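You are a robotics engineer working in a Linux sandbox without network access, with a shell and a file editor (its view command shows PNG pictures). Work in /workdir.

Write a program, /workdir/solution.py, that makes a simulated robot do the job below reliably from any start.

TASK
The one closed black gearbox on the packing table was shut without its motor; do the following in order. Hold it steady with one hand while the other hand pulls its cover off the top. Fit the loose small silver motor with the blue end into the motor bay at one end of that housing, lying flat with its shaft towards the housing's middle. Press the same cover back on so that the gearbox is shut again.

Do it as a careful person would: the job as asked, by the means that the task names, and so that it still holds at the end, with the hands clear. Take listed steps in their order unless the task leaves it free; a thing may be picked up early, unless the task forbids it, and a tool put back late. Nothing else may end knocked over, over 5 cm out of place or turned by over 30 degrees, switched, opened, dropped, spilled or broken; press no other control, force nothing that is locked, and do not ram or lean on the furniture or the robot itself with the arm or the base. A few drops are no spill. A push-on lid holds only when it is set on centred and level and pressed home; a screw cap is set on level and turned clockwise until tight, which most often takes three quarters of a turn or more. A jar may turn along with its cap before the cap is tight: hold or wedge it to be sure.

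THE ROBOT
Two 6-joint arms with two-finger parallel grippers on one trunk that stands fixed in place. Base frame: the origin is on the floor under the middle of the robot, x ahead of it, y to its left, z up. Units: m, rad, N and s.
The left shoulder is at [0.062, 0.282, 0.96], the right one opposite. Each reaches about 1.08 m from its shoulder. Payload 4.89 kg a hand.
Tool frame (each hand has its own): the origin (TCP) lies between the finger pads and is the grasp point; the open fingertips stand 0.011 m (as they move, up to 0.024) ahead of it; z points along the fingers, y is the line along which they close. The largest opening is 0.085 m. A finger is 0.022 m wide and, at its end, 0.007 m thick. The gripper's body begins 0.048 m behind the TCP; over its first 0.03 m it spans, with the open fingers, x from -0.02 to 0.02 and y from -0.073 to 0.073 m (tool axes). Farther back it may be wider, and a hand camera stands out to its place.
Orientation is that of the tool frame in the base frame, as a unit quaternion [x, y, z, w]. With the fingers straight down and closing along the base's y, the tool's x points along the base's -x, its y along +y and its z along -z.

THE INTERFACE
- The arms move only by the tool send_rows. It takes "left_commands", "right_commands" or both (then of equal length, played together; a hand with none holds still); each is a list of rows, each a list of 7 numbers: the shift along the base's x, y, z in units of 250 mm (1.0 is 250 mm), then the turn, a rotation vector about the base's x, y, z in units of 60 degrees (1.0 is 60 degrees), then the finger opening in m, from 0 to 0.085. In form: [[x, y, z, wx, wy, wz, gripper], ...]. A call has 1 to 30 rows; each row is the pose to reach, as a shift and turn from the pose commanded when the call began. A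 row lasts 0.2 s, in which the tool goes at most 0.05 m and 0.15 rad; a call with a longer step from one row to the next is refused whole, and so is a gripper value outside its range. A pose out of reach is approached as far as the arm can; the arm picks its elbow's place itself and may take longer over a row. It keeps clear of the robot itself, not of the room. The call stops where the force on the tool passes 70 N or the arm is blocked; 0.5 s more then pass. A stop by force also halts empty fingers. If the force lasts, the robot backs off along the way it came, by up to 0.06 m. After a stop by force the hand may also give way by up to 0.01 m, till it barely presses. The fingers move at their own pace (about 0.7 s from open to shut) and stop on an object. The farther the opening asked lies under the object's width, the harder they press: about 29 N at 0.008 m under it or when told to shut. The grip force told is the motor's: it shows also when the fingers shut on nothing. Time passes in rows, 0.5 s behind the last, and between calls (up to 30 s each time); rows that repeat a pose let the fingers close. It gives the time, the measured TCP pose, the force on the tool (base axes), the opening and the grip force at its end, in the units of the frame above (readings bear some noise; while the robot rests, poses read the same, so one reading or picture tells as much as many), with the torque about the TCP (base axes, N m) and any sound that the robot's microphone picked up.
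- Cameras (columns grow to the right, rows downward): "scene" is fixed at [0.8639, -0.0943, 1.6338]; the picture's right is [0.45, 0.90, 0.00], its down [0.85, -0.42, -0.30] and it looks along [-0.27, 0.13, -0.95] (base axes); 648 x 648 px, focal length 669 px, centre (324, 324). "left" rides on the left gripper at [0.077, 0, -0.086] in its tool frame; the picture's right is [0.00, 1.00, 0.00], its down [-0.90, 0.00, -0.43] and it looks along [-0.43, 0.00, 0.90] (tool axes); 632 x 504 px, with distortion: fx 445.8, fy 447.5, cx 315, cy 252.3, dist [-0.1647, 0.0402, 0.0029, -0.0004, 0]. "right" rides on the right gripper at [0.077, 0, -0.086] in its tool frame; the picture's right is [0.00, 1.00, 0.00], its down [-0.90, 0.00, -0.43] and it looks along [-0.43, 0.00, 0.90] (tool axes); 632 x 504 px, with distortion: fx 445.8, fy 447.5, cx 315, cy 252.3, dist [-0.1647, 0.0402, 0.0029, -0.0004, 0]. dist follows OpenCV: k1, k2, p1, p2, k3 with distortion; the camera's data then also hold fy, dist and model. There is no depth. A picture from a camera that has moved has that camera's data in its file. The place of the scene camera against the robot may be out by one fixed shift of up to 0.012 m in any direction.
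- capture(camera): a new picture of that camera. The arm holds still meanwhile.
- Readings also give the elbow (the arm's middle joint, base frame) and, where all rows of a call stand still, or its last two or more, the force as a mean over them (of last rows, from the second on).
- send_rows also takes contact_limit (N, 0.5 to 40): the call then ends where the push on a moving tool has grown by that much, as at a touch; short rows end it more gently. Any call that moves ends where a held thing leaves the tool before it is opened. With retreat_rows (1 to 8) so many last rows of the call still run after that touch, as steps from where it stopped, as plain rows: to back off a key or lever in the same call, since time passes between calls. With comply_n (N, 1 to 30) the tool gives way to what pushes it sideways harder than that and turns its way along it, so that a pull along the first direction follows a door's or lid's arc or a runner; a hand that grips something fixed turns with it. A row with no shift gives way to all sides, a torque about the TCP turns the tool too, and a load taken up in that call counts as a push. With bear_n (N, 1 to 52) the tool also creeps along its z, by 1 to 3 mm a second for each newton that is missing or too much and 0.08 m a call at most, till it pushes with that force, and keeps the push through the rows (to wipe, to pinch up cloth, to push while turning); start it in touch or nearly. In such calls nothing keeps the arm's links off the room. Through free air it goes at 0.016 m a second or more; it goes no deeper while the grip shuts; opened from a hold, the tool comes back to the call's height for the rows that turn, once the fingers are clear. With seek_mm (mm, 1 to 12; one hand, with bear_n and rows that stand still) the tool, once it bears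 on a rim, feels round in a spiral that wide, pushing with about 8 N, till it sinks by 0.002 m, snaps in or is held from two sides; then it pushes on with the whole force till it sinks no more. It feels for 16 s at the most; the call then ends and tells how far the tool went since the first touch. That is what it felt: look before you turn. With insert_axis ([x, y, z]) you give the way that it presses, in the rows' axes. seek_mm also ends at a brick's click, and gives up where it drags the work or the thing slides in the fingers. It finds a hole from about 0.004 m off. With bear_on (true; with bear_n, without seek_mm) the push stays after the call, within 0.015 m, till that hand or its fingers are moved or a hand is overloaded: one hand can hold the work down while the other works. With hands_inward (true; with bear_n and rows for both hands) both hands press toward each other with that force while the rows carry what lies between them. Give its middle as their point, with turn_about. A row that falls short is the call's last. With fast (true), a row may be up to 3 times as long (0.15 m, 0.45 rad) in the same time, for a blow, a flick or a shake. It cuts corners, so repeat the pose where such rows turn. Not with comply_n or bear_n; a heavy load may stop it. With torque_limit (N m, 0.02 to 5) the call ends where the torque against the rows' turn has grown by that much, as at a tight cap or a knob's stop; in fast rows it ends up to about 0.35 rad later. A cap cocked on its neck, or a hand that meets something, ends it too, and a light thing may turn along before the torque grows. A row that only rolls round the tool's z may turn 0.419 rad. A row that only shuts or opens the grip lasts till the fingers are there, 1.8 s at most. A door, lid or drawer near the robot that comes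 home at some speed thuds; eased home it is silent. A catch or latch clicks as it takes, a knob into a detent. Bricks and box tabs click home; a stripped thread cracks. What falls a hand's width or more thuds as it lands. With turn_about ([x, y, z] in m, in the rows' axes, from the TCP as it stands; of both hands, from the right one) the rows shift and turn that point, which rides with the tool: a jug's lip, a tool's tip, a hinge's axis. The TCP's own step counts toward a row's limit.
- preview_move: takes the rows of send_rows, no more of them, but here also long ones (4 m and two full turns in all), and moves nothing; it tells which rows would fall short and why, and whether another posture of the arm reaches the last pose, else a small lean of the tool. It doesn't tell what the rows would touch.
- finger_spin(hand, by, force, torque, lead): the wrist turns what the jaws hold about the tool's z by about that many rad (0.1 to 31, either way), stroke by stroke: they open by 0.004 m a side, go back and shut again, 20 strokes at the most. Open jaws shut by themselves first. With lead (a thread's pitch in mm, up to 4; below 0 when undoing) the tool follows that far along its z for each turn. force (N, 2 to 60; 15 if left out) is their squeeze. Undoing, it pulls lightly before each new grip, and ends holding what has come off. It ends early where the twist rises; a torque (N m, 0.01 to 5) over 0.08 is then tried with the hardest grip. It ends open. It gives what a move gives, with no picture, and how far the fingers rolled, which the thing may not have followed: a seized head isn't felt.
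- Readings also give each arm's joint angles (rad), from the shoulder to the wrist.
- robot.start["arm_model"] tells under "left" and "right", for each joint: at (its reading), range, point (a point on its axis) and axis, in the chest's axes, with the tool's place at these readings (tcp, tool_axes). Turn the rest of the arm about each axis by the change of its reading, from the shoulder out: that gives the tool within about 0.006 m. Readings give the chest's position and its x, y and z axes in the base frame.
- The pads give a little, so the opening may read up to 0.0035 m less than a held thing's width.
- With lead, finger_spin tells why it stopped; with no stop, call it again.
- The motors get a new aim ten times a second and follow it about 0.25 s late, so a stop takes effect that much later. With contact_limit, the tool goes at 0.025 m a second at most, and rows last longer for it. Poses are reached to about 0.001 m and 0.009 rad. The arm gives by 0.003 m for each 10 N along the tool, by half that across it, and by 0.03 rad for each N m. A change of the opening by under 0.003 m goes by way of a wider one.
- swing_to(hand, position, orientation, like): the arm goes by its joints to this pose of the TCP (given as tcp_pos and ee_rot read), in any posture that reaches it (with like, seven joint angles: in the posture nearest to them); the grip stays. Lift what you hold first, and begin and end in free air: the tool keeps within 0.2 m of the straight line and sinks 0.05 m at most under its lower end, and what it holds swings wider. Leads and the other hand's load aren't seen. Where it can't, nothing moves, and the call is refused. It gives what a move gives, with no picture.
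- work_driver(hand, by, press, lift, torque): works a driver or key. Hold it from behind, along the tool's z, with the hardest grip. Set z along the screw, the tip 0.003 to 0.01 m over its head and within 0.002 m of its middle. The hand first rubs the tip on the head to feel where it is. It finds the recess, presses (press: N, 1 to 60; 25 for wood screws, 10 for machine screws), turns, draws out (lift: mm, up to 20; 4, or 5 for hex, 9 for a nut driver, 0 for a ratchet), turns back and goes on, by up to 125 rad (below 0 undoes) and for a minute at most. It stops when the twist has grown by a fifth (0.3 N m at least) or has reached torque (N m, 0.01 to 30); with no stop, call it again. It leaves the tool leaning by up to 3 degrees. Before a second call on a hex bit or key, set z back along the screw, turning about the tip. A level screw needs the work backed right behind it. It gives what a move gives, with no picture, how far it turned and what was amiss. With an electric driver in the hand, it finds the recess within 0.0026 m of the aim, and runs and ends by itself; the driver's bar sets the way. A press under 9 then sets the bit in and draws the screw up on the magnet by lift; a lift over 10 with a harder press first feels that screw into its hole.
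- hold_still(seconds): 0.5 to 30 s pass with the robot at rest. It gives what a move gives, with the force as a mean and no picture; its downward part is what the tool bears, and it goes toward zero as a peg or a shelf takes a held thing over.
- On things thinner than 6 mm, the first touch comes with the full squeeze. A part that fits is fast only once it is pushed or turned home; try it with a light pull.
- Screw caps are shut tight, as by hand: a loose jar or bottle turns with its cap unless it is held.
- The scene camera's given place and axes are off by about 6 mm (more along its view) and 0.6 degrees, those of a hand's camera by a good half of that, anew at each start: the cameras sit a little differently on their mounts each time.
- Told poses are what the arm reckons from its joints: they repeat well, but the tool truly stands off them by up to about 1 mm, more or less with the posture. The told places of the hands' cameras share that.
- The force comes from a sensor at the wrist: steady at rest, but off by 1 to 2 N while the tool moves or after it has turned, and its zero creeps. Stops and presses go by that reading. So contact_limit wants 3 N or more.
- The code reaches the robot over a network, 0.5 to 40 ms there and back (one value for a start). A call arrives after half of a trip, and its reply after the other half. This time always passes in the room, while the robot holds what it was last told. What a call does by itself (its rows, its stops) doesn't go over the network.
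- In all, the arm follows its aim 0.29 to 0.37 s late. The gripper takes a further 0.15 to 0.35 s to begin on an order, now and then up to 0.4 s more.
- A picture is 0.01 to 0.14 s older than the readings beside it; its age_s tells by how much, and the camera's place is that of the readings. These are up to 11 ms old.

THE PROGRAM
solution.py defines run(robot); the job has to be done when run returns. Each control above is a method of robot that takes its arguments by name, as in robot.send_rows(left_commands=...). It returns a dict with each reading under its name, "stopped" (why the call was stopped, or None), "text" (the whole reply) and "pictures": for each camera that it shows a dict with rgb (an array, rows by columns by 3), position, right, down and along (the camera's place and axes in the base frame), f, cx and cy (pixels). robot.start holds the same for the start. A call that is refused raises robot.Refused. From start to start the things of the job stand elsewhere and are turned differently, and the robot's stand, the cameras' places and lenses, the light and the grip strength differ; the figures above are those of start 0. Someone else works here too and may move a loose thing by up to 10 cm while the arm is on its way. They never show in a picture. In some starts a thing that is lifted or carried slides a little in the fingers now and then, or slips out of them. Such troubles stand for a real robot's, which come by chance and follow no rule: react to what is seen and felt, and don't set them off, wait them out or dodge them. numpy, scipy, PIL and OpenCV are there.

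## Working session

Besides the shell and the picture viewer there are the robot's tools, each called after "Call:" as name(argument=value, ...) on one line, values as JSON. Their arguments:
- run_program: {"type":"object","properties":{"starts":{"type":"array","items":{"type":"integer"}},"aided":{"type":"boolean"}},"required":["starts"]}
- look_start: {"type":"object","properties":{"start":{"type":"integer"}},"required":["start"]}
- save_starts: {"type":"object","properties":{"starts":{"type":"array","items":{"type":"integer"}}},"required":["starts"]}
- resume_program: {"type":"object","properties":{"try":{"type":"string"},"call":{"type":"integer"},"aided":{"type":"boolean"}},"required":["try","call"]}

Start 0 reads:
time: 0.0
left_tcp_pos: [0.6554, 0.2947, 1.0753]
left_ee_rot: [0.0, 1.0, 0.0, 0.0]
left_ft_force: [0.0, 0.0, 0.0]
left_torque: [0.0, 0.0, 0.0]
left_gripper_width: 0.0851
left_grasp_force: 0.1
left_joint angles: [-0.014, 0.25, 0.0, 1.459, 1.71, 1.571, -0.016]
left_elbow: [0.1652, 0.415, 1.372]
right_tcp_pos: [0.6356, -0.2695, 0.9891]
right_ee_rot: [0.0, 1.0, 0.0, 0.0]
right_ft_force: [0.0, 0.0, 0.0]
right_torque: [0.0, 0.0, 0.0]
right_gripper_width: 0.0851
right_grasp_force: 0.0
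right_joint angles: [0.028, 0.269, 0.0, 1.663, 1.932, 1.571, 0.028]
right_elbow: [0.1728, -0.4099, 1.3698]
chest position: [-0.0001, 0.0003, 0.96]
chest axes: [[1.0, 0.0, 0.0], [0.0, 1.0, 0.0], [0.0, 0.0, 1.0]]
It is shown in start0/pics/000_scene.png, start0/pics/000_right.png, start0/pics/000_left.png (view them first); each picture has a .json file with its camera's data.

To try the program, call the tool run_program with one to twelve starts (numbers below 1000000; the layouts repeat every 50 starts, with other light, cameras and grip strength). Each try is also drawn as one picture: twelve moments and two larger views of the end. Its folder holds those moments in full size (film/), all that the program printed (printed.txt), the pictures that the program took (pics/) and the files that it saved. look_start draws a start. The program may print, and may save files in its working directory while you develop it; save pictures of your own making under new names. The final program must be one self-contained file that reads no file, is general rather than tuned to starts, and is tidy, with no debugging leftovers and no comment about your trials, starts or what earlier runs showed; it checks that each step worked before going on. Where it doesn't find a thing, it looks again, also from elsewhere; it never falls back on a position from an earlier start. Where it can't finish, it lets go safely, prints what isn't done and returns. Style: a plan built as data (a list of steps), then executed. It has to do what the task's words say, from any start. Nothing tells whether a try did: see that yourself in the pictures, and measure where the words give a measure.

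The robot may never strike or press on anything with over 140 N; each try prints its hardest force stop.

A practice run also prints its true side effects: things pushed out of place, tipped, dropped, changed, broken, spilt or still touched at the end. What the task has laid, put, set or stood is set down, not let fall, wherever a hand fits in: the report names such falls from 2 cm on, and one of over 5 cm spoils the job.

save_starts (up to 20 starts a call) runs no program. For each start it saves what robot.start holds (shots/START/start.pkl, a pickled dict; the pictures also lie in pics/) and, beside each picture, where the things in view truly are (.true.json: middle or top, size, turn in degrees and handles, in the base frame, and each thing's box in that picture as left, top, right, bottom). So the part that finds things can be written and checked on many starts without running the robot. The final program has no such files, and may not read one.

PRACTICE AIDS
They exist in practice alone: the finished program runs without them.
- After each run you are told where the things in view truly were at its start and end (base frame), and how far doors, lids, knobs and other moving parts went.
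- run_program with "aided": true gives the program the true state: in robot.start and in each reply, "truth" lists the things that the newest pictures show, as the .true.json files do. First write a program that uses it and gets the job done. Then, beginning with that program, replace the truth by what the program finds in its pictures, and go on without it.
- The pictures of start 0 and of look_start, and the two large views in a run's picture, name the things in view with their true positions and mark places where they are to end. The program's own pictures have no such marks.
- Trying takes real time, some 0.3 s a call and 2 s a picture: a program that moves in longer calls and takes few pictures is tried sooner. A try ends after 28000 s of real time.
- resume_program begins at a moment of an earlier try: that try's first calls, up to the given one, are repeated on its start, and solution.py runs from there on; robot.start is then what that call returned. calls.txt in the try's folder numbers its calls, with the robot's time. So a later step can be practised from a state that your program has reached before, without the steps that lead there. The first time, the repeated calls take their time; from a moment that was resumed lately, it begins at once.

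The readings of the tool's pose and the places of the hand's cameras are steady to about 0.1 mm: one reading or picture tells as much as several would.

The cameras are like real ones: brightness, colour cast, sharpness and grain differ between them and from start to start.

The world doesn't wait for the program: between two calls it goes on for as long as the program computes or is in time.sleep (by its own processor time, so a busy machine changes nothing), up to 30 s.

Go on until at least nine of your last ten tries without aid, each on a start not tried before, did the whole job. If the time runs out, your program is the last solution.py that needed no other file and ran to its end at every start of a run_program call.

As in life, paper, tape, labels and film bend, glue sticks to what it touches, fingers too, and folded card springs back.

```bash
cd /workdir; ls -laR . | head -50; cat start0/pics/*.json; nproc; free -g; python3 -c "import cv2, scipy, numpy; print(cv2.__version__, scipy.__version__, numpy.__version__)"; pip list 2>/dev/null
```

```text
.:
total 16
drwxr-xr-x  4 agent agent 4096 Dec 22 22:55 .
drwxr-xr-x 22 root  root  4096 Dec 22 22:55 ..
drwxr-xr-x  2 agent agent 4096 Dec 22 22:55 pics
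drwxr-xr-x  3 agent agent 4096 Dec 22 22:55 start0

./pics:
total 8
drwxr-xr-x 2 agent agent 4096 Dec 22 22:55 .
drwxr-xr-x 4 agent agent 4096 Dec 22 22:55 ..

./start0:
total 12
drwxr-xr-x 3 agent agent 4096 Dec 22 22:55 .
drwxr-xr-x 4 agent agent 4096 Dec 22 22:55 ..
drwxr-xr-x 2 agent agent 4096 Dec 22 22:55 pics

./start0/pics:
total 1300
drwxr-xr-x 2 agent agent   4096 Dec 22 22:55 .
drwxr-xr-x 3 agent agent   4096 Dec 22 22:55 ..
-rw-r--r-- 1 agent agent    274 Jan  1  1970 000_left.json
-rw-r--r-- 1 agent agent 460826 Jan  1  1970 000_left.png
-rw-r--r-- 1 agent agent    273 Jan  1  1970 000_right.json
-rw-r--r-- 1 agent agent 331684 Jan  1  1970 000_right.png
-rw-r--r-- 1 agent agent    195 Jan  1  1970 000_scene.json
-rw-r--r-- 1 agent agent 515634 Jan  1  1970 000_scene.png
{"position": [0.5788, 0.2948, 1.1618], "right": [0.0008, 1.0, 0.0009], "down": [0.9033, -0.0012, 0.4289], "along": [0.4289, 0.0005, -0.9033], "f": 445.8, "cx": 315.0, "cy": 252.3, "fy": 447.5, "dist": [-0.1647, 0.0402, 0.0029, -0.0004, 0], "model": "radial", "age_s": 0.033}{"position": [0.5575, -0.2694, 1.0751], "right": [0.0001, 1.0, 0.0002], "down": [0.9033, -0.0003, 0.429], "along": [0.429, 0.0002, -0.9033], "f": 445.8, "cx": 315.0, "cy": 252.3, "fy": 447.5, "dist": [-0.1647, 0.0402, 0.0029, -0.0004, 0], "model": "radial", "age_s": 0.038}{"position": [0.8639, -0.0943, 1.6338], "right": [0.445, 0.8956, 0.0], "down": [0.8535, -0.4241, -0.3029], "along": [-0.2713, 0.1348, -0.953], "f": 668.7, "cx": 324.0, "cy": 324.0, "age_s": 0.07}2
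               total        used        free      shared  buff/cache   available
Mem:               3           0           3           0           0           3
Swap:              0           0           0
4.12.0 1.16.1 2.3.5
```

View /workdir/start0/pics/000_scene.png

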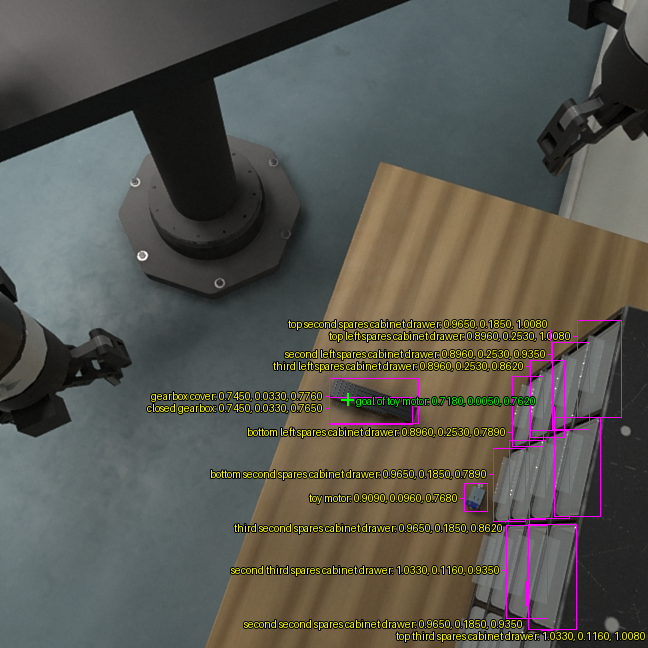

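View /workdir/start0/pics/000_right.png

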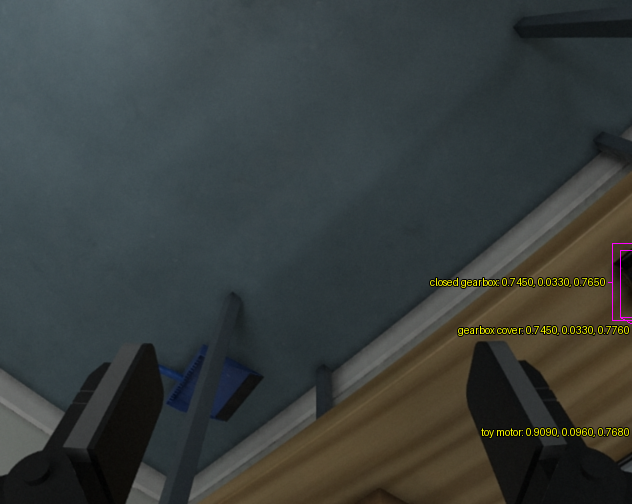

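View /workdir/start0/pics/000_left.png

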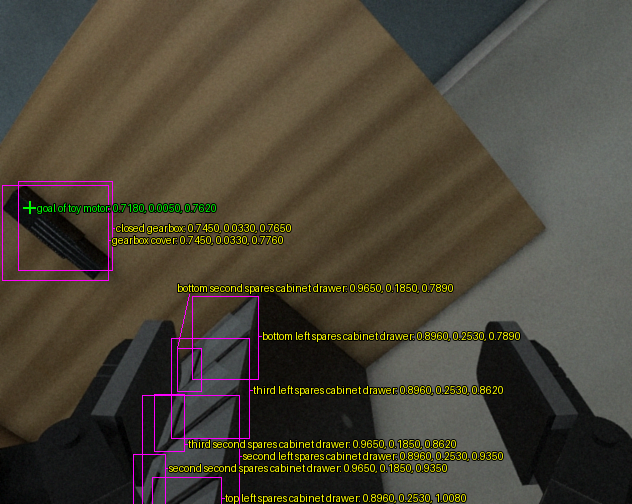

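Call:
save_starts(starts=[0,1,2,3,4,5,6,7,8,9,10,11,12,13,14,15,16,17,18,19])

```text
shots/0: start.pkl, pics/000_scene.true.json, pics/000_right.true.json, pics/000_left.true.json
shots/1: start.pkl, pics/000_scene.true.json, pics/000_right.true.json, pics/000_left.true.json
shots/2: start.pkl, pics/000_scene.true.json, pics/000_right.true.json, pics/000_left.true.json
shots/3: start.pkl, pics/000_scene.true.json, pics/000_right.true.json, pics/000_left.true.json
shots/4: start.pkl, pics/000_scene.true.json, pics/000_right.true.json, pics/000_left.true.json
shots/5: start.pkl, pics/000_scene.true.json, pics/000_right.true.json, pics/000_left.true.json
shots/6: start.pkl, pics/000_scene.true.json, pics/000_right.true.json, pics/000_left.true.json
shots/7: start.pkl, pics/000_scene.true.json, pics/000_right.true.json, pics/000_left.true.json
shots/8: start.pkl, pics/000_scene.true.json, pics/000_right.true.json, pics/000_left.true.json
shots/9: start.pkl, pics/000_scene.true.json, pics/000_right.true.json, pics/000_left.true.json
shots/10: start.pkl, pics/000_scene.true.json, pics/000_right.true.json, pics/000_left.true.json
shots/11: start.pkl, pics/000_scene.true.json, pics/000_right.true.json, pics/000_left.true.json
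shots/12: start.pkl, pics/000_scene.true.json, pics/000_right.true.json, pics/000_left.true.json
shots/13: start.pkl, pics/000_scene.true.json, pics/000_right.true.json, pics/000_left.true.json
shots/14: start.pkl, pics/000_scene.true.json, pics/000_right.true.json, pics/000_left.true.json
shots/15: start.pkl, pics/000_scene.true.json, pics/000_right.true.json, pics/000_left.true.json
shots/16: start.pkl, pics/000_scene.true.json, pics/000_right.true.json, pics/000_left.true.json
shots/17: start.pkl, pics/000_scene.true.json, pics/000_right.true.json, pics/000_left.true.json
shots/18: start.pkl, pics/000_scene.true.json, pics/000_right.true.json, pics/000_left.true.json
shots/19: start.pkl, pics/000_scene.true.json, pics/000_right.true.json, pics/000_left.true.json
```

Call:
look_start(start=1)

```text
time: 0.0
left_tcp_pos: [0.6277, 0.2043, 0.9752]
left_ee_rot: [0.001, 1.0, 0.0, 0.0]
left_ft_force: [0.0, 0.0, 0.0]
left_torque: [0.0, 0.0, 0.0]
left_gripper_width: 0.0853
left_grasp_force: 0.0
left_joint angles: [0.14, 0.309, 0.0, 1.649, 1.957, 1.571, 0.14]
left_elbow: [0.1871, 0.3951, 1.365]
right_tcp_pos: [0.5149, -0.2214, 1.0444]
right_ee_rot: [0.0, 1.0, 0.0, 0.0]
right_ft_force: [0.0, 0.0, 0.0]
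right_torque: [0.0, 0.0, 0.0]
right_gripper_width: 0.0853
right_grasp_force: 0.0
right_joint angles: [0.138, -0.003, 0.0, 1.829, 1.826, 1.571, 0.138]
right_elbow: [0.0581, -0.413, 1.3851]
chest position: [-0.0, -0.0001, 0.9599]
chest axes: [[1.0, 0.0, 0.0], [0.0, 1.0, 0.0], [0.0, 0.0, 1.0]]
pictures: runs/002_start1/pics/000_scene.png, runs/002_start1/pics/000_right.png, runs/002_start1/pics/000_left.png
```

```bash
cd /workdir; cat shots/0/pics/000_scene.true.json; echo; python3 -c "
import pickle
s=pickle.load(open('shots/0/start.pkl','rb'))
for k,v in s.items():
    if k=='pictures':
        for c,p in v.items():
            print(c,{a:(b if a!='rgb' else b.shape) for a,b in p.items()})
    else: print(k,repr(v))
"
```

```text
{"time_s": 0.0, "things": [{"name": "closed gearbox", "centre": [0.745, 0.033, 0.765], "size": [0.114, 0.026, 0.011], "yaw": 45.0, "tilt": 0, "foot_top_z": [0.76, 0.771], "box": [329, 397, 412, 424]}, {"name": "toy motor", "centre": [0.909, 0.096, 0.768], "size": [0.032, 0.019, 0.015], "yaw": 128.0, "tilt": 0, "foot_top_z": [0.76, 0.775], "box": [464, 483, 487, 511]}, {"name": "motor bay", "top": [0.718, 0.005, 0.762], "size": [0.035, 0.021], "yaw": 45.0}, {"name": "top left spares cabinet drawer", "centre": [0.896, 0.253, 1.008], "handles": [[0.838, 0.195, 1.023]], "moves": "slides", "axis": [-0.71, -0.71, 0.0], "now": 0.0, "shut_open": [0.0, 0.125], "box": [577, 320, 621, 417]}, {"name": "second left spares cabinet drawer", "centre": [0.896, 0.253, 0.935], "handles": [[0.838, 0.195, 0.95]], "moves": "slides", "axis": [-0.71, -0.71, 0.0], "now": 0.0, "shut_open": [0.0, 0.125], "box": [552, 342, 589, 429]}, {"name": "third left spares cabinet drawer", "centre": [0.896, 0.253, 0.862], "handles": [[0.838, 0.195, 0.877]], "moves": "slides", "axis":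 [-0.71, -0.71, 0.0], "now": 0.0, "shut_open": [0.0, 0.125], "box": [530, 360, 564, 437]}, {"name": "top second spares cabinet drawer", "centre": [0.965, 0.185, 1.008], "handles": [[0.906, 0.126, 1.023]], "moves": "slides", "axis": [-0.71, -0.71, 0.0], "now": 0.0, "shut_open": [0.0, 0.125], "box": [554, 417, 600, 516]}, {"name": "second second spares cabinet drawer", "centre": [0.965, 0.185, 0.935], "handles": [[0.906, 0.126, 0.95]], "moves": "slides", "axis": [-0.71, -0.71, 0.0], "now": 0.0, "shut_open": [0.0, 0.125], "box": [529, 430, 569, 518]}, {"name": "bottom left spares cabinet drawer", "centre": [0.896, 0.253, 0.789], "handles": [[0.838, 0.195, 0.804]], "moves": "slides", "axis": [-0.71, -0.71, 0.0], "now": 0.0, "shut_open": [0.0, 0.125], "box": [512, 376, 543, 446]}, {"name": "gearbox cover", "centre": [0.745, 0.033, 0.776], "size": [0.114, 0.026, 0.01], "yaw": 45.0, "tilt": 0, "foot_top_z": [0.771, 0.781], "box": [329, 378, 418, 423]}, {"name": "third second spares cabinet drawer", "centre": [0.965, 0.185, 0.862], "handles": [[0.906, 0.126, 0.877]], "moves": "slides", "axis": [-0.71, -0.71, 0.0], "now": 0.0, "shut_open": [0.0, 0.125], "box": [509, 440, 545, 519]}, {"name": "top third spares cabinet drawer", "centre": [1.033, 0.116, 1.008], "handles": [[0.975, 0.058, 1.023]], "moves": "slides", "axis": [-0.71, -0.71, 0.0], "now": 0.0, "shut_open": [0.0, 0.125], "box": [528, 524, 576, 629]}, {"name": "bottom second spares cabinet drawer", "centre": [0.965, 0.185, 0.789], "handles": [[0.906, 0.126, 0.804]], "moves": "slides", "axis": [-0.71, -0.71, 0.0], "now": 0.0, "shut_open": [0.0, 0.125], "box": [493, 448, 525, 521]}, {"name": "second third spares cabinet drawer", "centre": [1.033, 0.116, 0.935], "handles": [[0.975, 0.058, 0.95]], "moves": "slides", "axis": [-0.71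, -0.71, 0.0], "now": 0.0, "shut_open": [0.0, 0.125], "box": [506, 525, 547, 618]}]}
stopped None
text 'time: 0.0\nleft_tcp_pos: [0.6554, 0.2947, 1.0753]\nleft_ee_rot: [0.0, 1.0, 0.0, 0.0]\nleft_ft_force: [0.0, 0.0, 0.0]\nleft_torque: [0.0, 0.0, 0.0]\nleft_gripper_width: 0.0851\nleft_grasp_force: 0.1\nleft_joint angles: [-0.014, 0.25, 0.0, 1.459, 1.71, 1.571, -0.016]\nleft_elbow: [0.1652, 0.415, 1.372]\nright_tcp_pos: [0.6356, -0.2695, 0.9891]\nright_ee_rot: [0.0, 1.0, 0.0, 0.0]\nright_ft_force: [0.0, 0.0, 0.0]\nright_torque: [0.0, 0.0, 0.0]\nright_gripper_width: 0.0851\nright_grasp_force: 0.0\nright_joint angles: [0.028, 0.269, 0.0, 1.663, 1.932, 1.571, 0.028]\nright_elbow: [0.1728, -0.4099, 1.3698]\nchest position: [-0.0001, 0.0003, 0.96]\nchest axes: [[1.0, 0.0, 0.0], [0.0, 1.0, 0.0], [0.0, 0.0, 1.0]]'
time 0.0
left_tcp_pos [0.6554, 0.2947, 1.0753]
left_ee_rot [0.0, 1.0, 0.0, 0.0]
left_ft_force [0.0, 0.0, 0.0]
left_torque [0.0, 0.0, 0.0]
left_gripper_width 0.0851
left_grasp_force 0.1
left_joint angles [-0.014, 0.25, 0.0, 1.459, 1.71, 1.571, -0.016]
left_elbow [0.1652, 0.415, 1.372]
right_tcp_pos [0.6356, -0.2695, 0.9891]
right_ee_rot [0.0, 1.0, 0.0, 0.0]
right_ft_force [0.0, 0.0, 0.0]
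right_torque [0.0, 0.0, 0.0]
right_gripper_width 0.0851
right_grasp_force 0.0
right_joint angles [0.028, 0.269, 0.0, 1.663, 1.932, 1.571, 0.028]
right_elbow [0.1728, -0.4099, 1.3698]
chest position [-0.0001, 0.0003, 0.96]
chest axes [[1.0, 0.0, 0.0], [0.0, 1.0, 0.0], [0.0, 0.0, 1.0]]
scene {'position': array([ 0.8639, -0.0943,  1.6338]), 'right': array([0.445 , 0.8956, 0.    ]), 'down': array([ 0.8535, -0.4241, -0.3029]), 'along': array([-0.2713,  0.1348, -0.953 ]), 'f': 668.7, 'cx': 324.0, 'cy': 324.0, 'age_s': 0.07, 'rgb': (648, 648, 3)}
right {'position': array([ 0.5575, -0.2694,  1.0751]), 'right': array([1.e-04, 1.e+00, 2.e-04]), 'down': array([ 9.033e-01, -3.000e-04,  4.290e-01]), 'along': array([ 4.290e-01,  2.000e-04, -9.033e-01]), 'f': 445.8, 'cx': 315.0, 'cy': 252.3, 'fy': 447.5, 'dist': array([-0.1647,  0.0402,  0.0029, -0.0004,  0.    ]), 'model': 'radial', 'age_s': 0.038, 'rgb': (504, 632, 3)}
left {'position': array([0.5788, 0.2948, 1.1618]), 'right': array([8.e-04, 1.e+00, 9.e-04]), 'down': array([ 0.9033, -0.0012,  0.4289]), 'along': array([ 4.289e-01,  5.000e-04, -9.033e-01]), 'f': 445.8, 'cx': 315.0, 'cy': 252.3, 'fy': 447.5, 'dist': array([-0.1647,  0.0402,  0.0029, -0.0004,  0.    ]), 'model': 'radial', 'age_s': 0.033, 'rgb': (504, 632, 3)}
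arm_model {'left': {'at': [-0.01484, 0.25028, 0.0, 1.45962, 1.71025, 1.57115, -0.01536], 'range': [[-2.96706, 2.96706], [-1.65806, 1.95477], [0.0, 0.0], [0.03491, 2.86234], [-1.15192, 4.76475], [-2.96706, 2.96706], [-3.05433, 3.05433]], 'point': [[0.06, 0.42, 0.0], [0.062, 0.282, 0.0], [0.062, 0.282, 0.0], [0.1654, 0.4146, 0.4118], [0.5536, 0.4203, 0.3574], [0.5554, 0.2933, 0.3574], [0.6555, 0.2948, 0.2574]], 'axis': [[0.0, 0.0, -1.0], [-0.0148, 0.9999, 0.0], [0.0, 0.0, 0.0], [-0.0148, 0.9999, 0.0], [0.0148, -0.9999, 0.0], [0.9999, 0.0148, 0.0004], [-0.0004, -0.0004, 1.0]], 'slides': [False, False, False, False, False, False, False], 'tcp': [0.6555, 0.2949, 0.1154], 'tool_axes': [[-1.0, 0.0007, -0.0004], [0.0007, 1.0, 0.0004], [0.0004, 0.0004, -1.0]]}, 'right': {'at': [0.02845, 0.26861, 0.0, 1.66365, 1.93243, 1.5708, 0.02827], 'range': [[-2.96706, 2.96706], [-1.65806, 1.95477], [0.0, 0.0], [0.03491, 2.86234], [-1.15192, 4.76475], [-2.96706, 2.96706], [-3.05433, 3.05433]], 'point': [[0.06, -0.42, 0.0], [0.0561, -0.2821, 0.0], [0.0561, -0.2821, 0.0], [0.1726, -0.4098, 0.4098], [0.5391, -0.3994, 0.2711], [0.5355, -0.2725, 0.2711], [0.6355, -0.2696, 0.1711]], 'axis': [[0.0, 0.0, 1.0], [-0.0284, 0.9996, 0.0], [0.0, 0.0, 0.0], [-0.0284, 0.9996, 0.0], [0.0284, -0.9996, 0.0], [-0.9996, -0.0284, -0.0002], [0.0002, 0.0, -1.0]], 'slides': [False, False, False, False, False, False, False], 'tcp': [0.6355, -0.2696, 0.0291], 'tool_axes': [[-1.0, -0.0002, -0.0002], [-0.0002, 1.0, 0.0], [0.0002, 0.0, -1.0]]}}
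```

View /workdir/runs/002_start1/pics/000_scene.png

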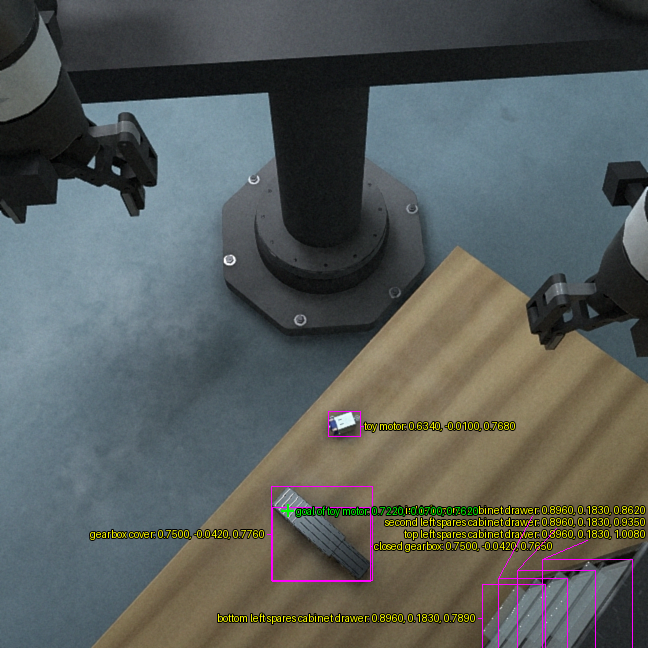

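Call:
save_starts(starts=[20,21,22,23,24,25,26,27,28,29,30,31,32,33,34,35,36,37,38,39])

```text
shots/20: start.pkl, pics/000_scene.true.json, pics/000_right.true.json, pics/000_left.true.json
shots/21: start.pkl, pics/000_scene.true.json, pics/000_right.true.json, pics/000_left.true.json
shots/22: start.pkl, pics/000_scene.true.json, pics/000_right.true.json, pics/000_left.true.json
shots/23: start.pkl, pics/000_scene.true.json, pics/000_right.true.json, pics/000_left.true.json
shots/24: start.pkl, pics/000_scene.true.json, pics/000_right.true.json, pics/000_left.true.json
shots/25: start.pkl, pics/000_scene.true.json, pics/000_right.true.json, pics/000_left.true.json
shots/26: start.pkl, pics/000_scene.true.json, pics/000_right.true.json, pics/000_left.true.json
shots/27: start.pkl, pics/000_scene.true.json, pics/000_right.true.json, pics/000_left.true.json
shots/28: start.pkl, pics/000_scene.true.json, pics/000_right.true.json, pics/000_left.true.json
shots/29: start.pkl, pics/000_scene.true.json, pics/000_right.true.json, pics/000_left.true.json
shots/30: start.pkl, pics/000_scene.true.json, pics/000_right.true.json, pics/000_left.true.json
shots/31: start.pkl, pics/000_scene.true.json, pics/000_right.true.json, pics/000_left.true.json
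shots/32: start.pkl, pics/000_scene.true.json, pics/000_right.true.json, pics/000_left.true.json
shots/33: start.pkl, pics/000_scene.true.json, pics/000_right.true.json, pics/000_left.true.json
shots/34: start.pkl, pics/000_scene.true.json, pics/000_right.true.json, pics/000_left.true.json
shots/35: start.pkl, pics/000_scene.true.json, pics/000_right.true.json, pics/000_left.true.json
shots/36: start.pkl, pics/000_scene.true.json, pics/000_right.true.json, pics/000_left.true.json
shots/37: start.pkl, pics/000_scene.true.json, pics/000_right.true.json, pics/000_left.true.json
shots/38: start.pkl, pics/000_scene.true.json, pics/000_right.true.json, pics/000_left.true.json
shots/39: start.pkl, pics/000_scene.true.json, pics/000_right.true.json, pics/000_left.true.json
```

```bash
cd /workdir; cat > lay.py <<'E'
import json,pickle,glob,numpy as np,cv2
tiles=[];crops=[]
for s in range(40):
    th={}
    seen=[]
    for c in ['left','right','scene']:
        t=json.load(open(f'shots/{s}/pics/000_{c}.true.json'))
        for x in t['things']: th[x['name']]=x
    sc={x['name']:x for x in t['things']}
    st=pickle.load(open(f'shots/{s}/start.pkl','rb'))
    g=th.get('closed gearbox');m=th.get('toy motor');b=th.get('motor bay')
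    d=[x for n,x in th.items() if 'bottom left' in n]
    print(s,'G',g and (g['centre'],g['yaw'],g['size']),'M',m and (m['centre'],m['yaw'],m['size']),'B',b and (b['top'],b['yaw']),'D',d and (d[0]['handles'],d[0]['axis'][:2]),[n for n in th if 'drawer' not in n and n not in('closed gearbox','toy motor','motor bay','gearbox cover')], 'closed gearbox' in sc,'toy motor' in sc)
    im=st['pictures']['scene']['rgb'][:,:,::-1].copy()
    t=cv2.resize(im,(324,324),interpolation=cv2.INTER_AREA);cv2.putText(t,str(s),(5,20),0,.7,(0,255,255),2)
    tiles.append(t)
for k in range(2):
    cv2.imwrite(f'pics/all{k}.png',np.vstack([np.hstack(tiles[k*20+r*5:k*20+r*5+5]) for r in range(4)]))
E
python3 lay.py
```

```text
0 G ([0.745, 0.033, 0.765], 45.0, [0.114, 0.026, 0.011]) M ([0.909, 0.096, 0.768], 128.0, [0.032, 0.019, 0.015]) B ([0.718, 0.005, 0.762], 45.0) D ([[0.838, 0.195, 0.804]], [-0.71, -0.71]) [] True True
1 G ([0.75, -0.042, 0.765], 45.0, [0.114, 0.026, 0.011]) M ([0.634, -0.01, 0.768], 105.0, [0.032, 0.019, 0.015]) B ([0.722, -0.07, 0.762], 45.0) D ([[0.838, 0.124, 0.804]], [-0.71, -0.71]) [] True True
2 G ([0.788, -0.132, 0.765], 45.0, [0.114, 0.026, 0.011]) M ([0.645, -0.013, 0.768], 82.0, [0.032, 0.019, 0.015]) B ([0.76, -0.159, 0.762], 45.0) D [] [] True True
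3 G ([0.842, -0.134, 0.765], 45.0, [0.114, 0.026, 0.011]) M ([0.759, -0.052, 0.768], -163.0, [0.032, 0.019, 0.015]) B ([0.814, -0.161, 0.762], 45.0) D ([[0.838, 0.124, 0.804]], [-0.71, -0.71]) [] True True
4 G ([0.887, -0.18, 0.765], 45.0, [0.114, 0.026, 0.011]) M ([0.832, -0.1, 0.768], -26.0, [0.032, 0.019, 0.015]) B ([0.86, -0.208, 0.762], 45.0) D ([[0.838, 0.124, 0.804]], [-0.71, -0.71]) [] True True
5 G ([0.95, -0.171, 0.765], 45.0, [0.114, 0.026, 0.011]) M ([0.916, 0.006, 0.768], -70.0, [0.032, 0.019, 0.015]) B ([0.922, -0.199, 0.762], 45.0) D [] [] True True
6 G ([0.835, -0.057, 0.765], 45.0, [0.114, 0.026, 0.011]) M ([0.651, 0.012, 0.768], 8.0, [0.032, 0.019, 0.015]) B ([0.808, -0.085, 0.762], 45.0) D ([[0.838, 0.195, 0.804]], [-0.71, -0.71]) [] True True
7 G ([0.791, -0.013, 0.765], 45.0, [0.114, 0.026, 0.011]) M ([0.707, 0.225, 0.768], 175.0, [0.032, 0.019, 0.015]) B ([0.763, -0.04, 0.762], 45.0) D ([[0.873, 0.159, 0.804]], [-0.71, -0.71]) [] True True
8 G ([0.986, -0.207, 0.765], 45.0, [0.114, 0.026, 0.011]) M ([0.885, -0.156, 0.768], -101.0, [0.032, 0.019, 0.015]) B ([0.958, -0.235, 0.762], 45.0) D ([[0.908, 0.124, 0.804]], [-0.71, -0.71]) [] True True
9 G ([0.723, -0.016, 0.765], 45.0, [0.114, 0.026, 0.011]) M ([0.673, 0.143, 0.768], 45.0, [0.032, 0.019, 0.015]) B ([0.696, -0.044, 0.762], 45.0) D ([[0.838, 0.124, 0.804]], [-0.71, -0.71]) [] True True
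10 G ([0.717, -0.01, 0.765], 45.0, [0.114, 0.026, 0.011]) M ([0.618, 0.15, 0.768], 159.0, [0.032, 0.019, 0.015]) B ([0.69, -0.037, 0.762], 45.0) D ([[0.838, 0.124, 0.804]], [-0.71, -0.71]) [] True True
11 G ([0.693, -0.057, 0.765], 45.0, [0.114, 0.026, 0.011]) M ([0.791, 0.056, 0.768], -129.0, [0.032, 0.019, 0.015]) B ([0.666, -0.084, 0.762], 45.0) D ([[0.802, 0.089, 0.804]], [-0.71, -0.71]) [] True True
12 G ([0.779, -0.069, 0.765], 45.0, [0.114, 0.026, 0.011]) M ([0.925, 0.014, 0.768], -106.0, [0.032, 0.019, 0.015]) B ([0.752, -0.097, 0.762], 45.0) D [] [] True True
13 G ([0.94, -0.162, 0.765], 45.0, [0.114, 0.026, 0.011]) M ([0.869, 0.007, 0.768], -24.0, [0.032, 0.019, 0.015]) B ([0.912, -0.189, 0.762], 45.0) D [] [] True True
14 G ([0.831, -0.123, 0.765], 45.0, [0.114, 0.026, 0.011]) M ([0.731, -0.059, 0.768], -137.0, [0.032, 0.019, 0.015]) B ([0.803, -0.151, 0.762], 45.0) D ([[0.838, 0.124, 0.804]], [-0.71, -0.71]) [] True True
15 G ([0.711, -0.003, 0.765], 45.0, [0.114, 0.026, 0.011]) M ([0.604, 0.263, 0.768], -130.0, [0.032, 0.019, 0.015]) B ([0.683, -0.031, 0.762], 45.0) D ([[0.838, 0.124, 0.804]], [-0.71, -0.71]) [] True True
16 G ([0.746, 0.032, 0.765], 45.0, [0.114, 0.026, 0.011]) M ([0.829, 0.127, 0.768], -114.0, [0.032, 0.019, 0.015]) B ([0.719, 0.004, 0.762], 45.0) D ([[0.873, 0.159, 0.804]], [-0.71, -0.71]) [] True True
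17 G ([0.776, -0.072, 0.765], 45.0, [0.114, 0.026, 0.011]) M ([0.84, 0.057, 0.768], 1.0, [0.032, 0.019, 0.015]) B ([0.749, -0.1, 0.762], 45.0) D ([[0.873, 0.159, 0.804]], [-0.71, -0.71]) [] True True
18 G ([0.747, -0.04, 0.765], 45.0, [0.114, 0.026, 0.011]) M ([0.829, -0.044, 0.768], -128.0, [0.032, 0.019, 0.015]) B ([0.719, -0.067, 0.762], 45.0) D ([[0.838, 0.124, 0.804]], [-0.71, -0.71]) [] True True
19 G ([0.781, -0.074, 0.765], 45.0, [0.114, 0.026, 0.011]) M ([0.691, -0.073, 0.768], -156.0, [0.032, 0.019, 0.015]) B ([0.754, -0.102, 0.762], 45.0) D ([[0.873, 0.089, 0.804]], [-0.71, -0.71]) [] True True
20 G ([0.862, -0.084, 0.765], 45.0, [0.114, 0.026, 0.011]) M ([0.714, 0.072, 0.768], 114.0, [0.032, 0.019, 0.015]) B ([0.835, -0.111, 0.762], 45.0) D ([[0.873, 0.16, 0.804]], [-0.71, -0.71]) [] True True
21 G ([0.803, -0.166, 0.765], 45.0, [0.114, 0.026, 0.011]) M ([0.635, -0.106, 0.768], -100.0, [0.032, 0.019, 0.015]) B ([0.775, -0.194, 0.762], 45.0) D ([[0.802, 0.089, 0.804]], [-0.71, -0.71]) [] True True
22 G ([0.837, -0.2, 0.765], 45.0, [0.114, 0.026, 0.011]) M ([0.885, -0.048, 0.768], -45.0, [0.032, 0.019, 0.015]) B ([0.809, -0.227, 0.762], 45.0) D ([[0.838, 0.054, 0.804]], [-0.71, -0.71]) [] True True
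23 G ([0.892, -0.114, 0.765], 45.0, [0.114, 0.026, 0.011]) M ([0.925, -0.008, 0.768], -139.0, [0.032, 0.019, 0.015]) B ([0.864, -0.141, 0.762], 45.0) D [] [] True True
24 G ([0.736, -0.112, 0.765], 45.0, [0.114, 0.026, 0.011]) M ([0.64, -0.048, 0.768], 86.0, [0.032, 0.019, 0.015]) B ([0.709, -0.14, 0.762], 45.0) D ([[0.838, 0.124, 0.804]], [-0.71, -0.71]) [] True True
25 G ([0.812, -0.105, 0.765], 45.0, [0.114, 0.026, 0.011]) M ([0.678, 0.087, 0.768], 140.0, [0.032, 0.019, 0.015]) B ([0.784, -0.132, 0.762], 45.0) D ([[0.838, 0.124, 0.804]], [-0.71, -0.71]) [] True True
26 G ([0.849, -0.142, 0.765], 45.0, [0.114, 0.026, 0.011]) M ([0.706, 0.077, 0.768], 31.0, [0.032, 0.019, 0.015]) B ([0.822, -0.17, 0.762], 45.0) D [] [] True True
27 G ([0.768, -0.08, 0.765], 45.0, [0.114, 0.026, 0.011]) M ([0.806, 0.02, 0.768], 86.0, [0.032, 0.019, 0.015]) B ([0.741, -0.108, 0.762], 45.0) D ([[0.802, 0.089, 0.804]], [-0.71, -0.71]) [] True True
28 G ([0.919, -0.141, 0.765], 45.0, [0.114, 0.026, 0.011]) M ([1.068, -0.095, 0.768], -22.0, [0.032, 0.019, 0.015]) B ([0.892, -0.169, 0.762], 45.0) D ([[0.908, 0.124, 0.804]], [-0.71, -0.71]) [] True True
29 G ([0.684, 0.023, 0.765], 45.0, [0.114, 0.026, 0.011]) M ([0.576, 0.166, 0.768], 27.0, [0.032, 0.019, 0.015]) B ([0.656, -0.004, 0.762], 45.0) D ([[0.802, 0.159, 0.804]], [-0.71, -0.71]) [] True True
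30 G ([0.764, -0.128, 0.765], 45.0, [0.114, 0.026, 0.011]) M ([0.819, -0.058, 0.768], -178.0, [0.032, 0.019, 0.015]) B ([0.737, -0.155, 0.762], 45.0) D ([[0.767, 0.124, 0.804]], [-0.71, -0.71]) [] True True
31 G ([0.855, -0.147, 0.765], 45.0, [0.114, 0.026, 0.011]) M ([0.747, -0.093, 0.768], 170.0, [0.032, 0.019, 0.015]) B ([0.828, -0.175, 0.762], 45.0) D ([[0.802, 0.16, 0.804]], [-0.71, -0.71]) [] True True
32 G ([0.758, 0.02, 0.765], 45.0, [0.114, 0.026, 0.011]) M ([0.86, 0.014, 0.768], -86.0, [0.032, 0.019, 0.015]) B ([0.731, -0.007, 0.762], 45.0) D [] [] True True
33 G ([0.788, -0.151, 0.765], 45.0, [0.114, 0.026, 0.011]) M ([0.678, -0.134, 0.768], -116.0, [0.032, 0.019, 0.015]) B ([0.76, -0.179, 0.762], 45.0) D ([[0.767, 0.124, 0.804]], [-0.71, -0.71]) [] True True
34 G ([0.914, -0.277, 0.765], 45.0, [0.114, 0.026, 0.011]) M ([0.952, -0.173, 0.768], 102.0, [0.032, 0.019, 0.015]) B ([0.886, -0.304, 0.762], 45.0) D ([[0.838, 0.054, 0.804]], [-0.71, -0.71]) ['toothed rack'] True True
35 G ([0.779, -0.071, 0.765], 45.0, [0.114, 0.026, 0.011]) M ([0.875, -0.093, 0.768], 137.0, [0.032, 0.019, 0.015]) B ([0.751, -0.099, 0.762], 45.0) D ([[0.802, 0.159, 0.804]], [-0.71, -0.71]) [] True True
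36 G ([0.698, 0.009, 0.765], 45.0, [0.114, 0.026, 0.011]) M ([0.555, 0.22, 0.768], -126.0, [0.032, 0.019, 0.015]) B ([0.67, -0.018, 0.762], 45.0) D ([[0.802, 0.159, 0.804]], [-0.71, -0.71]) [] True True
37 G ([0.865, -0.088, 0.765], 45.0, [0.114, 0.026, 0.011]) M ([0.739, 0.109, 0.768], -55.0, [0.032, 0.019, 0.015]) B ([0.838, -0.115, 0.762], 45.0) D [] [] True True
38 G ([0.908, -0.2, 0.765], 45.0, [0.114, 0.026, 0.011]) M ([0.815, 0.039, 0.768], -173.0, [0.032, 0.019, 0.015]) B ([0.881, -0.228, 0.762], 45.0) D ([[0.838, 0.124, 0.804]], [-0.71, -0.71]) [] True True
39 G ([0.735, -0.099, 0.765], 45.0, [0.114, 0.026, 0.011]) M ([0.641, -0.053, 0.768], 108.0, [0.032, 0.019, 0.015]) B ([0.708, -0.126, 0.762], 45.0) D ([[0.767, 0.124, 0.804]], [-0.71, -0.71]) [] True True
```

View /workdir/pics/all0.png

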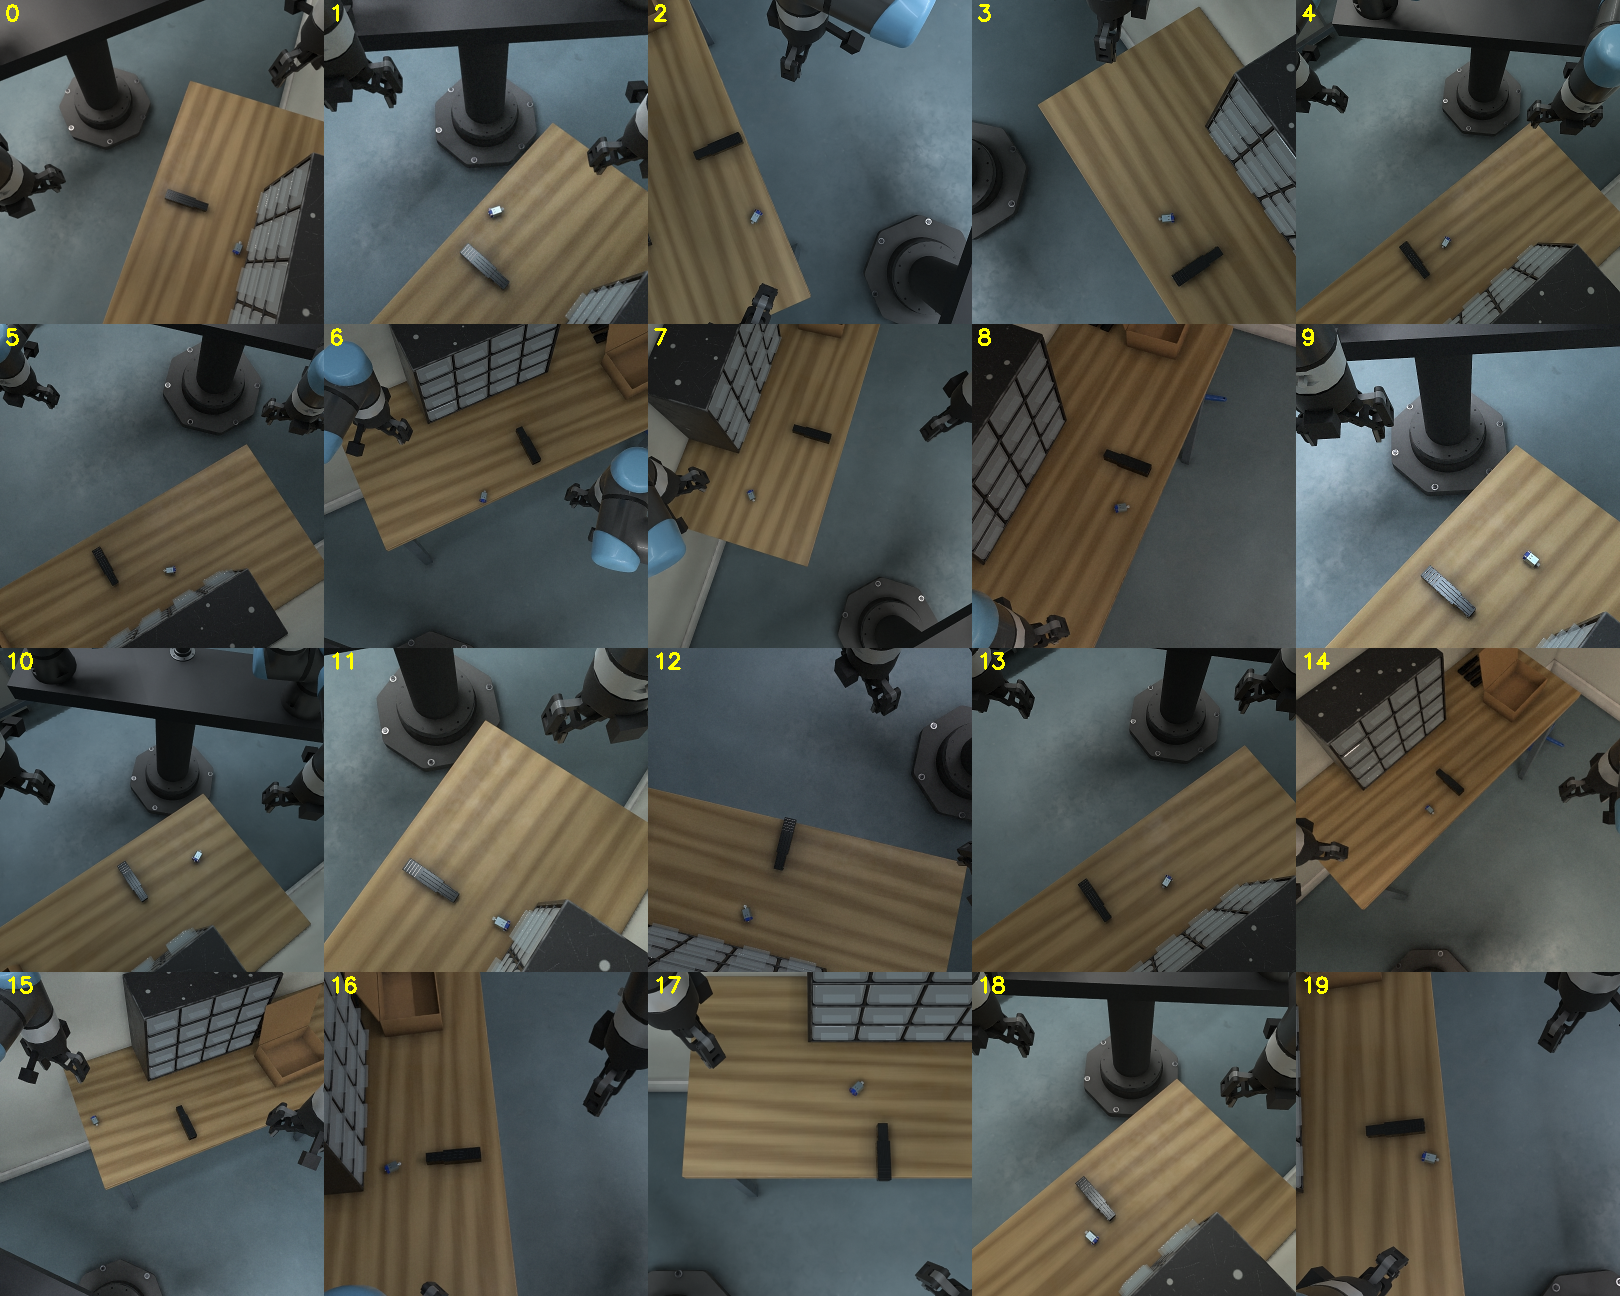

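View /workdir/pics/all1.png

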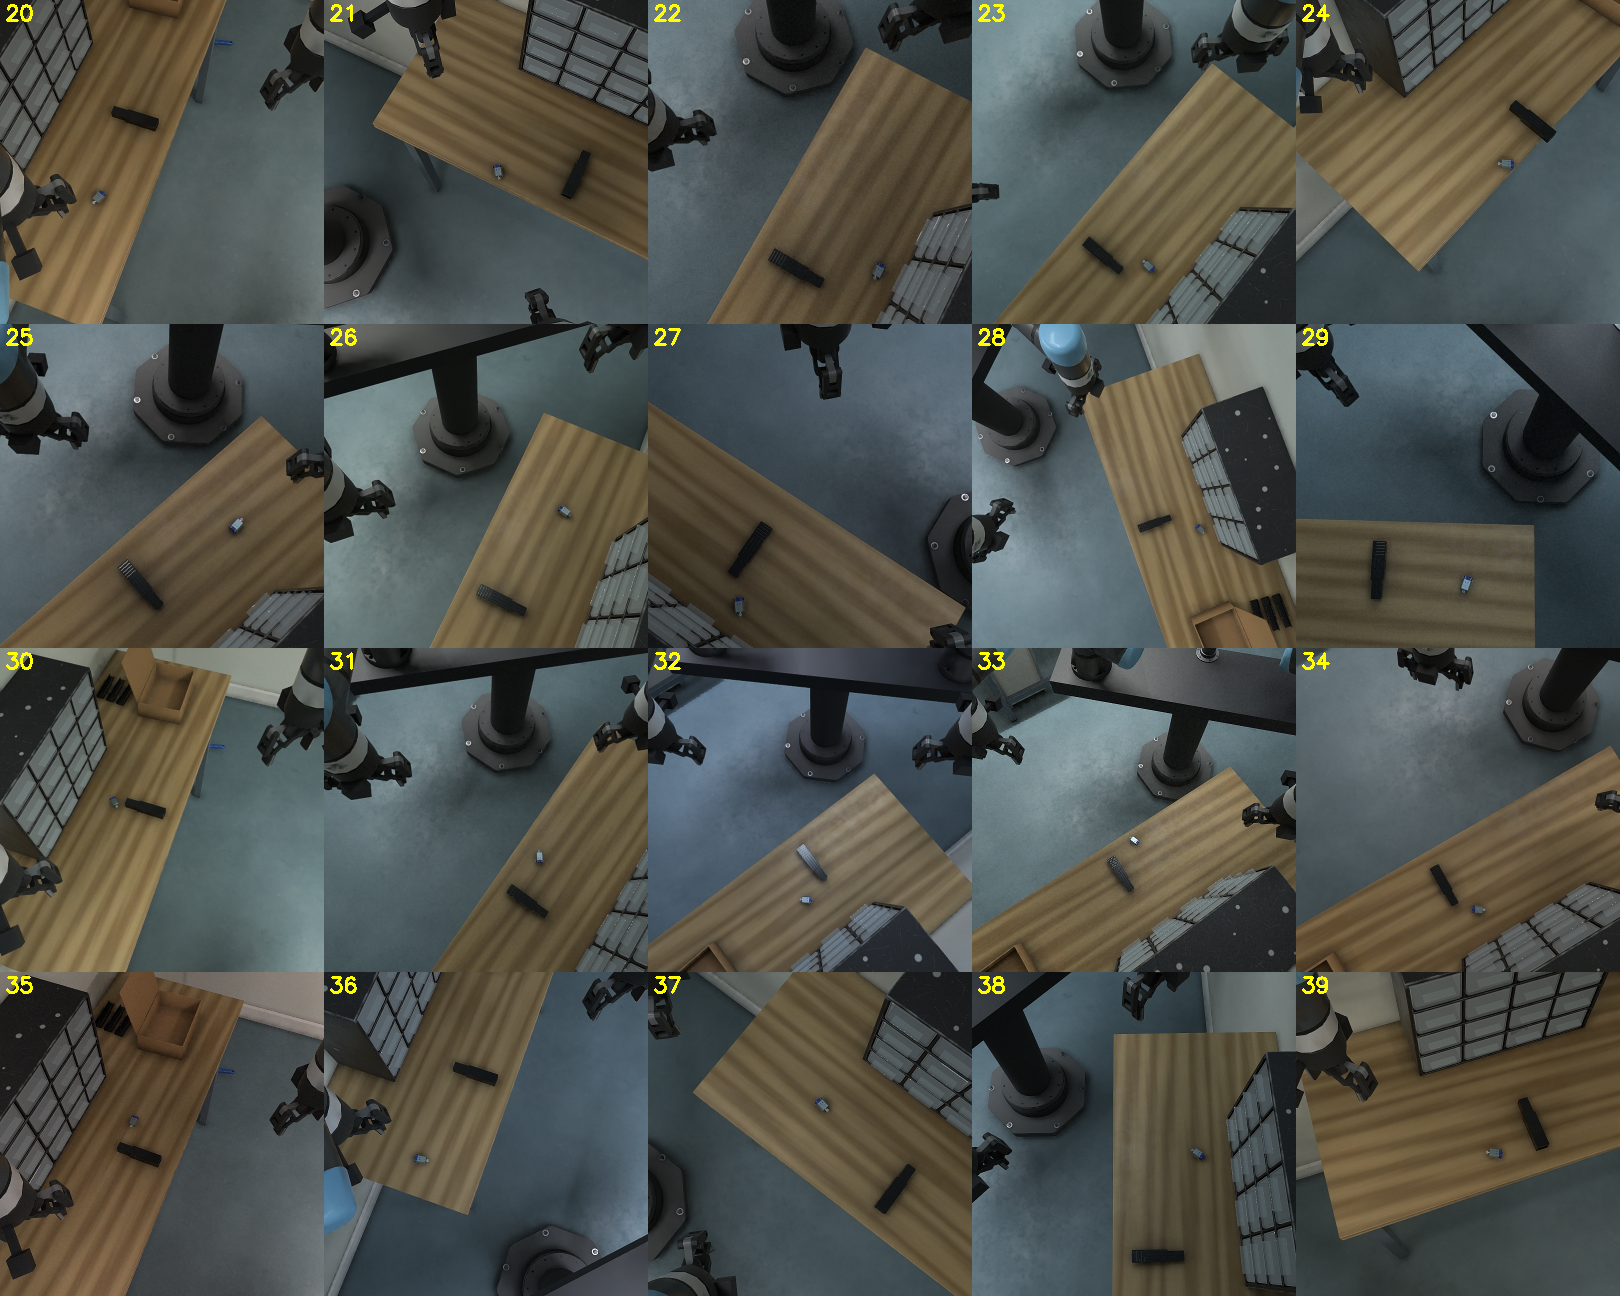

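```bash
cd /workdir; cat > crop.py <<'E'
import json,pickle,glob,numpy as np,cv2
out=[]
for s in [1,9,11,18,3,8,17,19]:
    t=json.load(open(f'shots/{s}/pics/000_scene.true.json'))
    sc={x['name']:x for x in t['things']}
    st=pickle.load(open(f'shots/{s}/start.pkl','rb'))
    im=st['pictures']['scene']['rgb'][:,:,::-1].copy()
    im=cv2.copyMakeBorder(im,100,100,100,100,0)
    b=sc['closed gearbox']['box'];cx,cy=(b[0]+b[2])//2+100,(b[1]+b[3])//2+100
    c=cv2.resize(im[cy-70:cy+70,cx-70:cx+70],(400,400),interpolation=cv2.INTER_CUBIC)
    out.append((255*(c/255.)**0.6).astype(np.uint8))
cv2.imwrite('pics/crops.png',np.vstack([np.hstack(out[:4]),np.hstack(out[4:])]))
E
python3 crop.py; grep -o '{"name": "toothed[^}]*}' shots/34/pics/*.true.json
```

```text
shots/34/pics/000_left.true.json:{"name": "toothed rack", "centre": [1.005, -0.054, 0.775], "size": [0.046, 0.012, 0.006], "yaw": -29.0, "tilt": 0, "foot_top_z": [0.772, 0.778], "box": [211, 506, 221, 519]}
shots/34/pics/000_right.true.json:{"name": "toothed rack", "centre": [1.005, -0.054, 0.775], "size": [0.046, 0.012, 0.006], "yaw": -29.0, "tilt": 0, "foot_top_z": [0.772, 0.778]}
shots/34/pics/000_scene.true.json:{"name": "toothed rack", "centre": [1.005, -0.054, 0.775], "size": [0.046, 0.012, 0.006], "yaw": -29.0, "tilt": 0, "foot_top_z": [0.772, 0.778]}
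```

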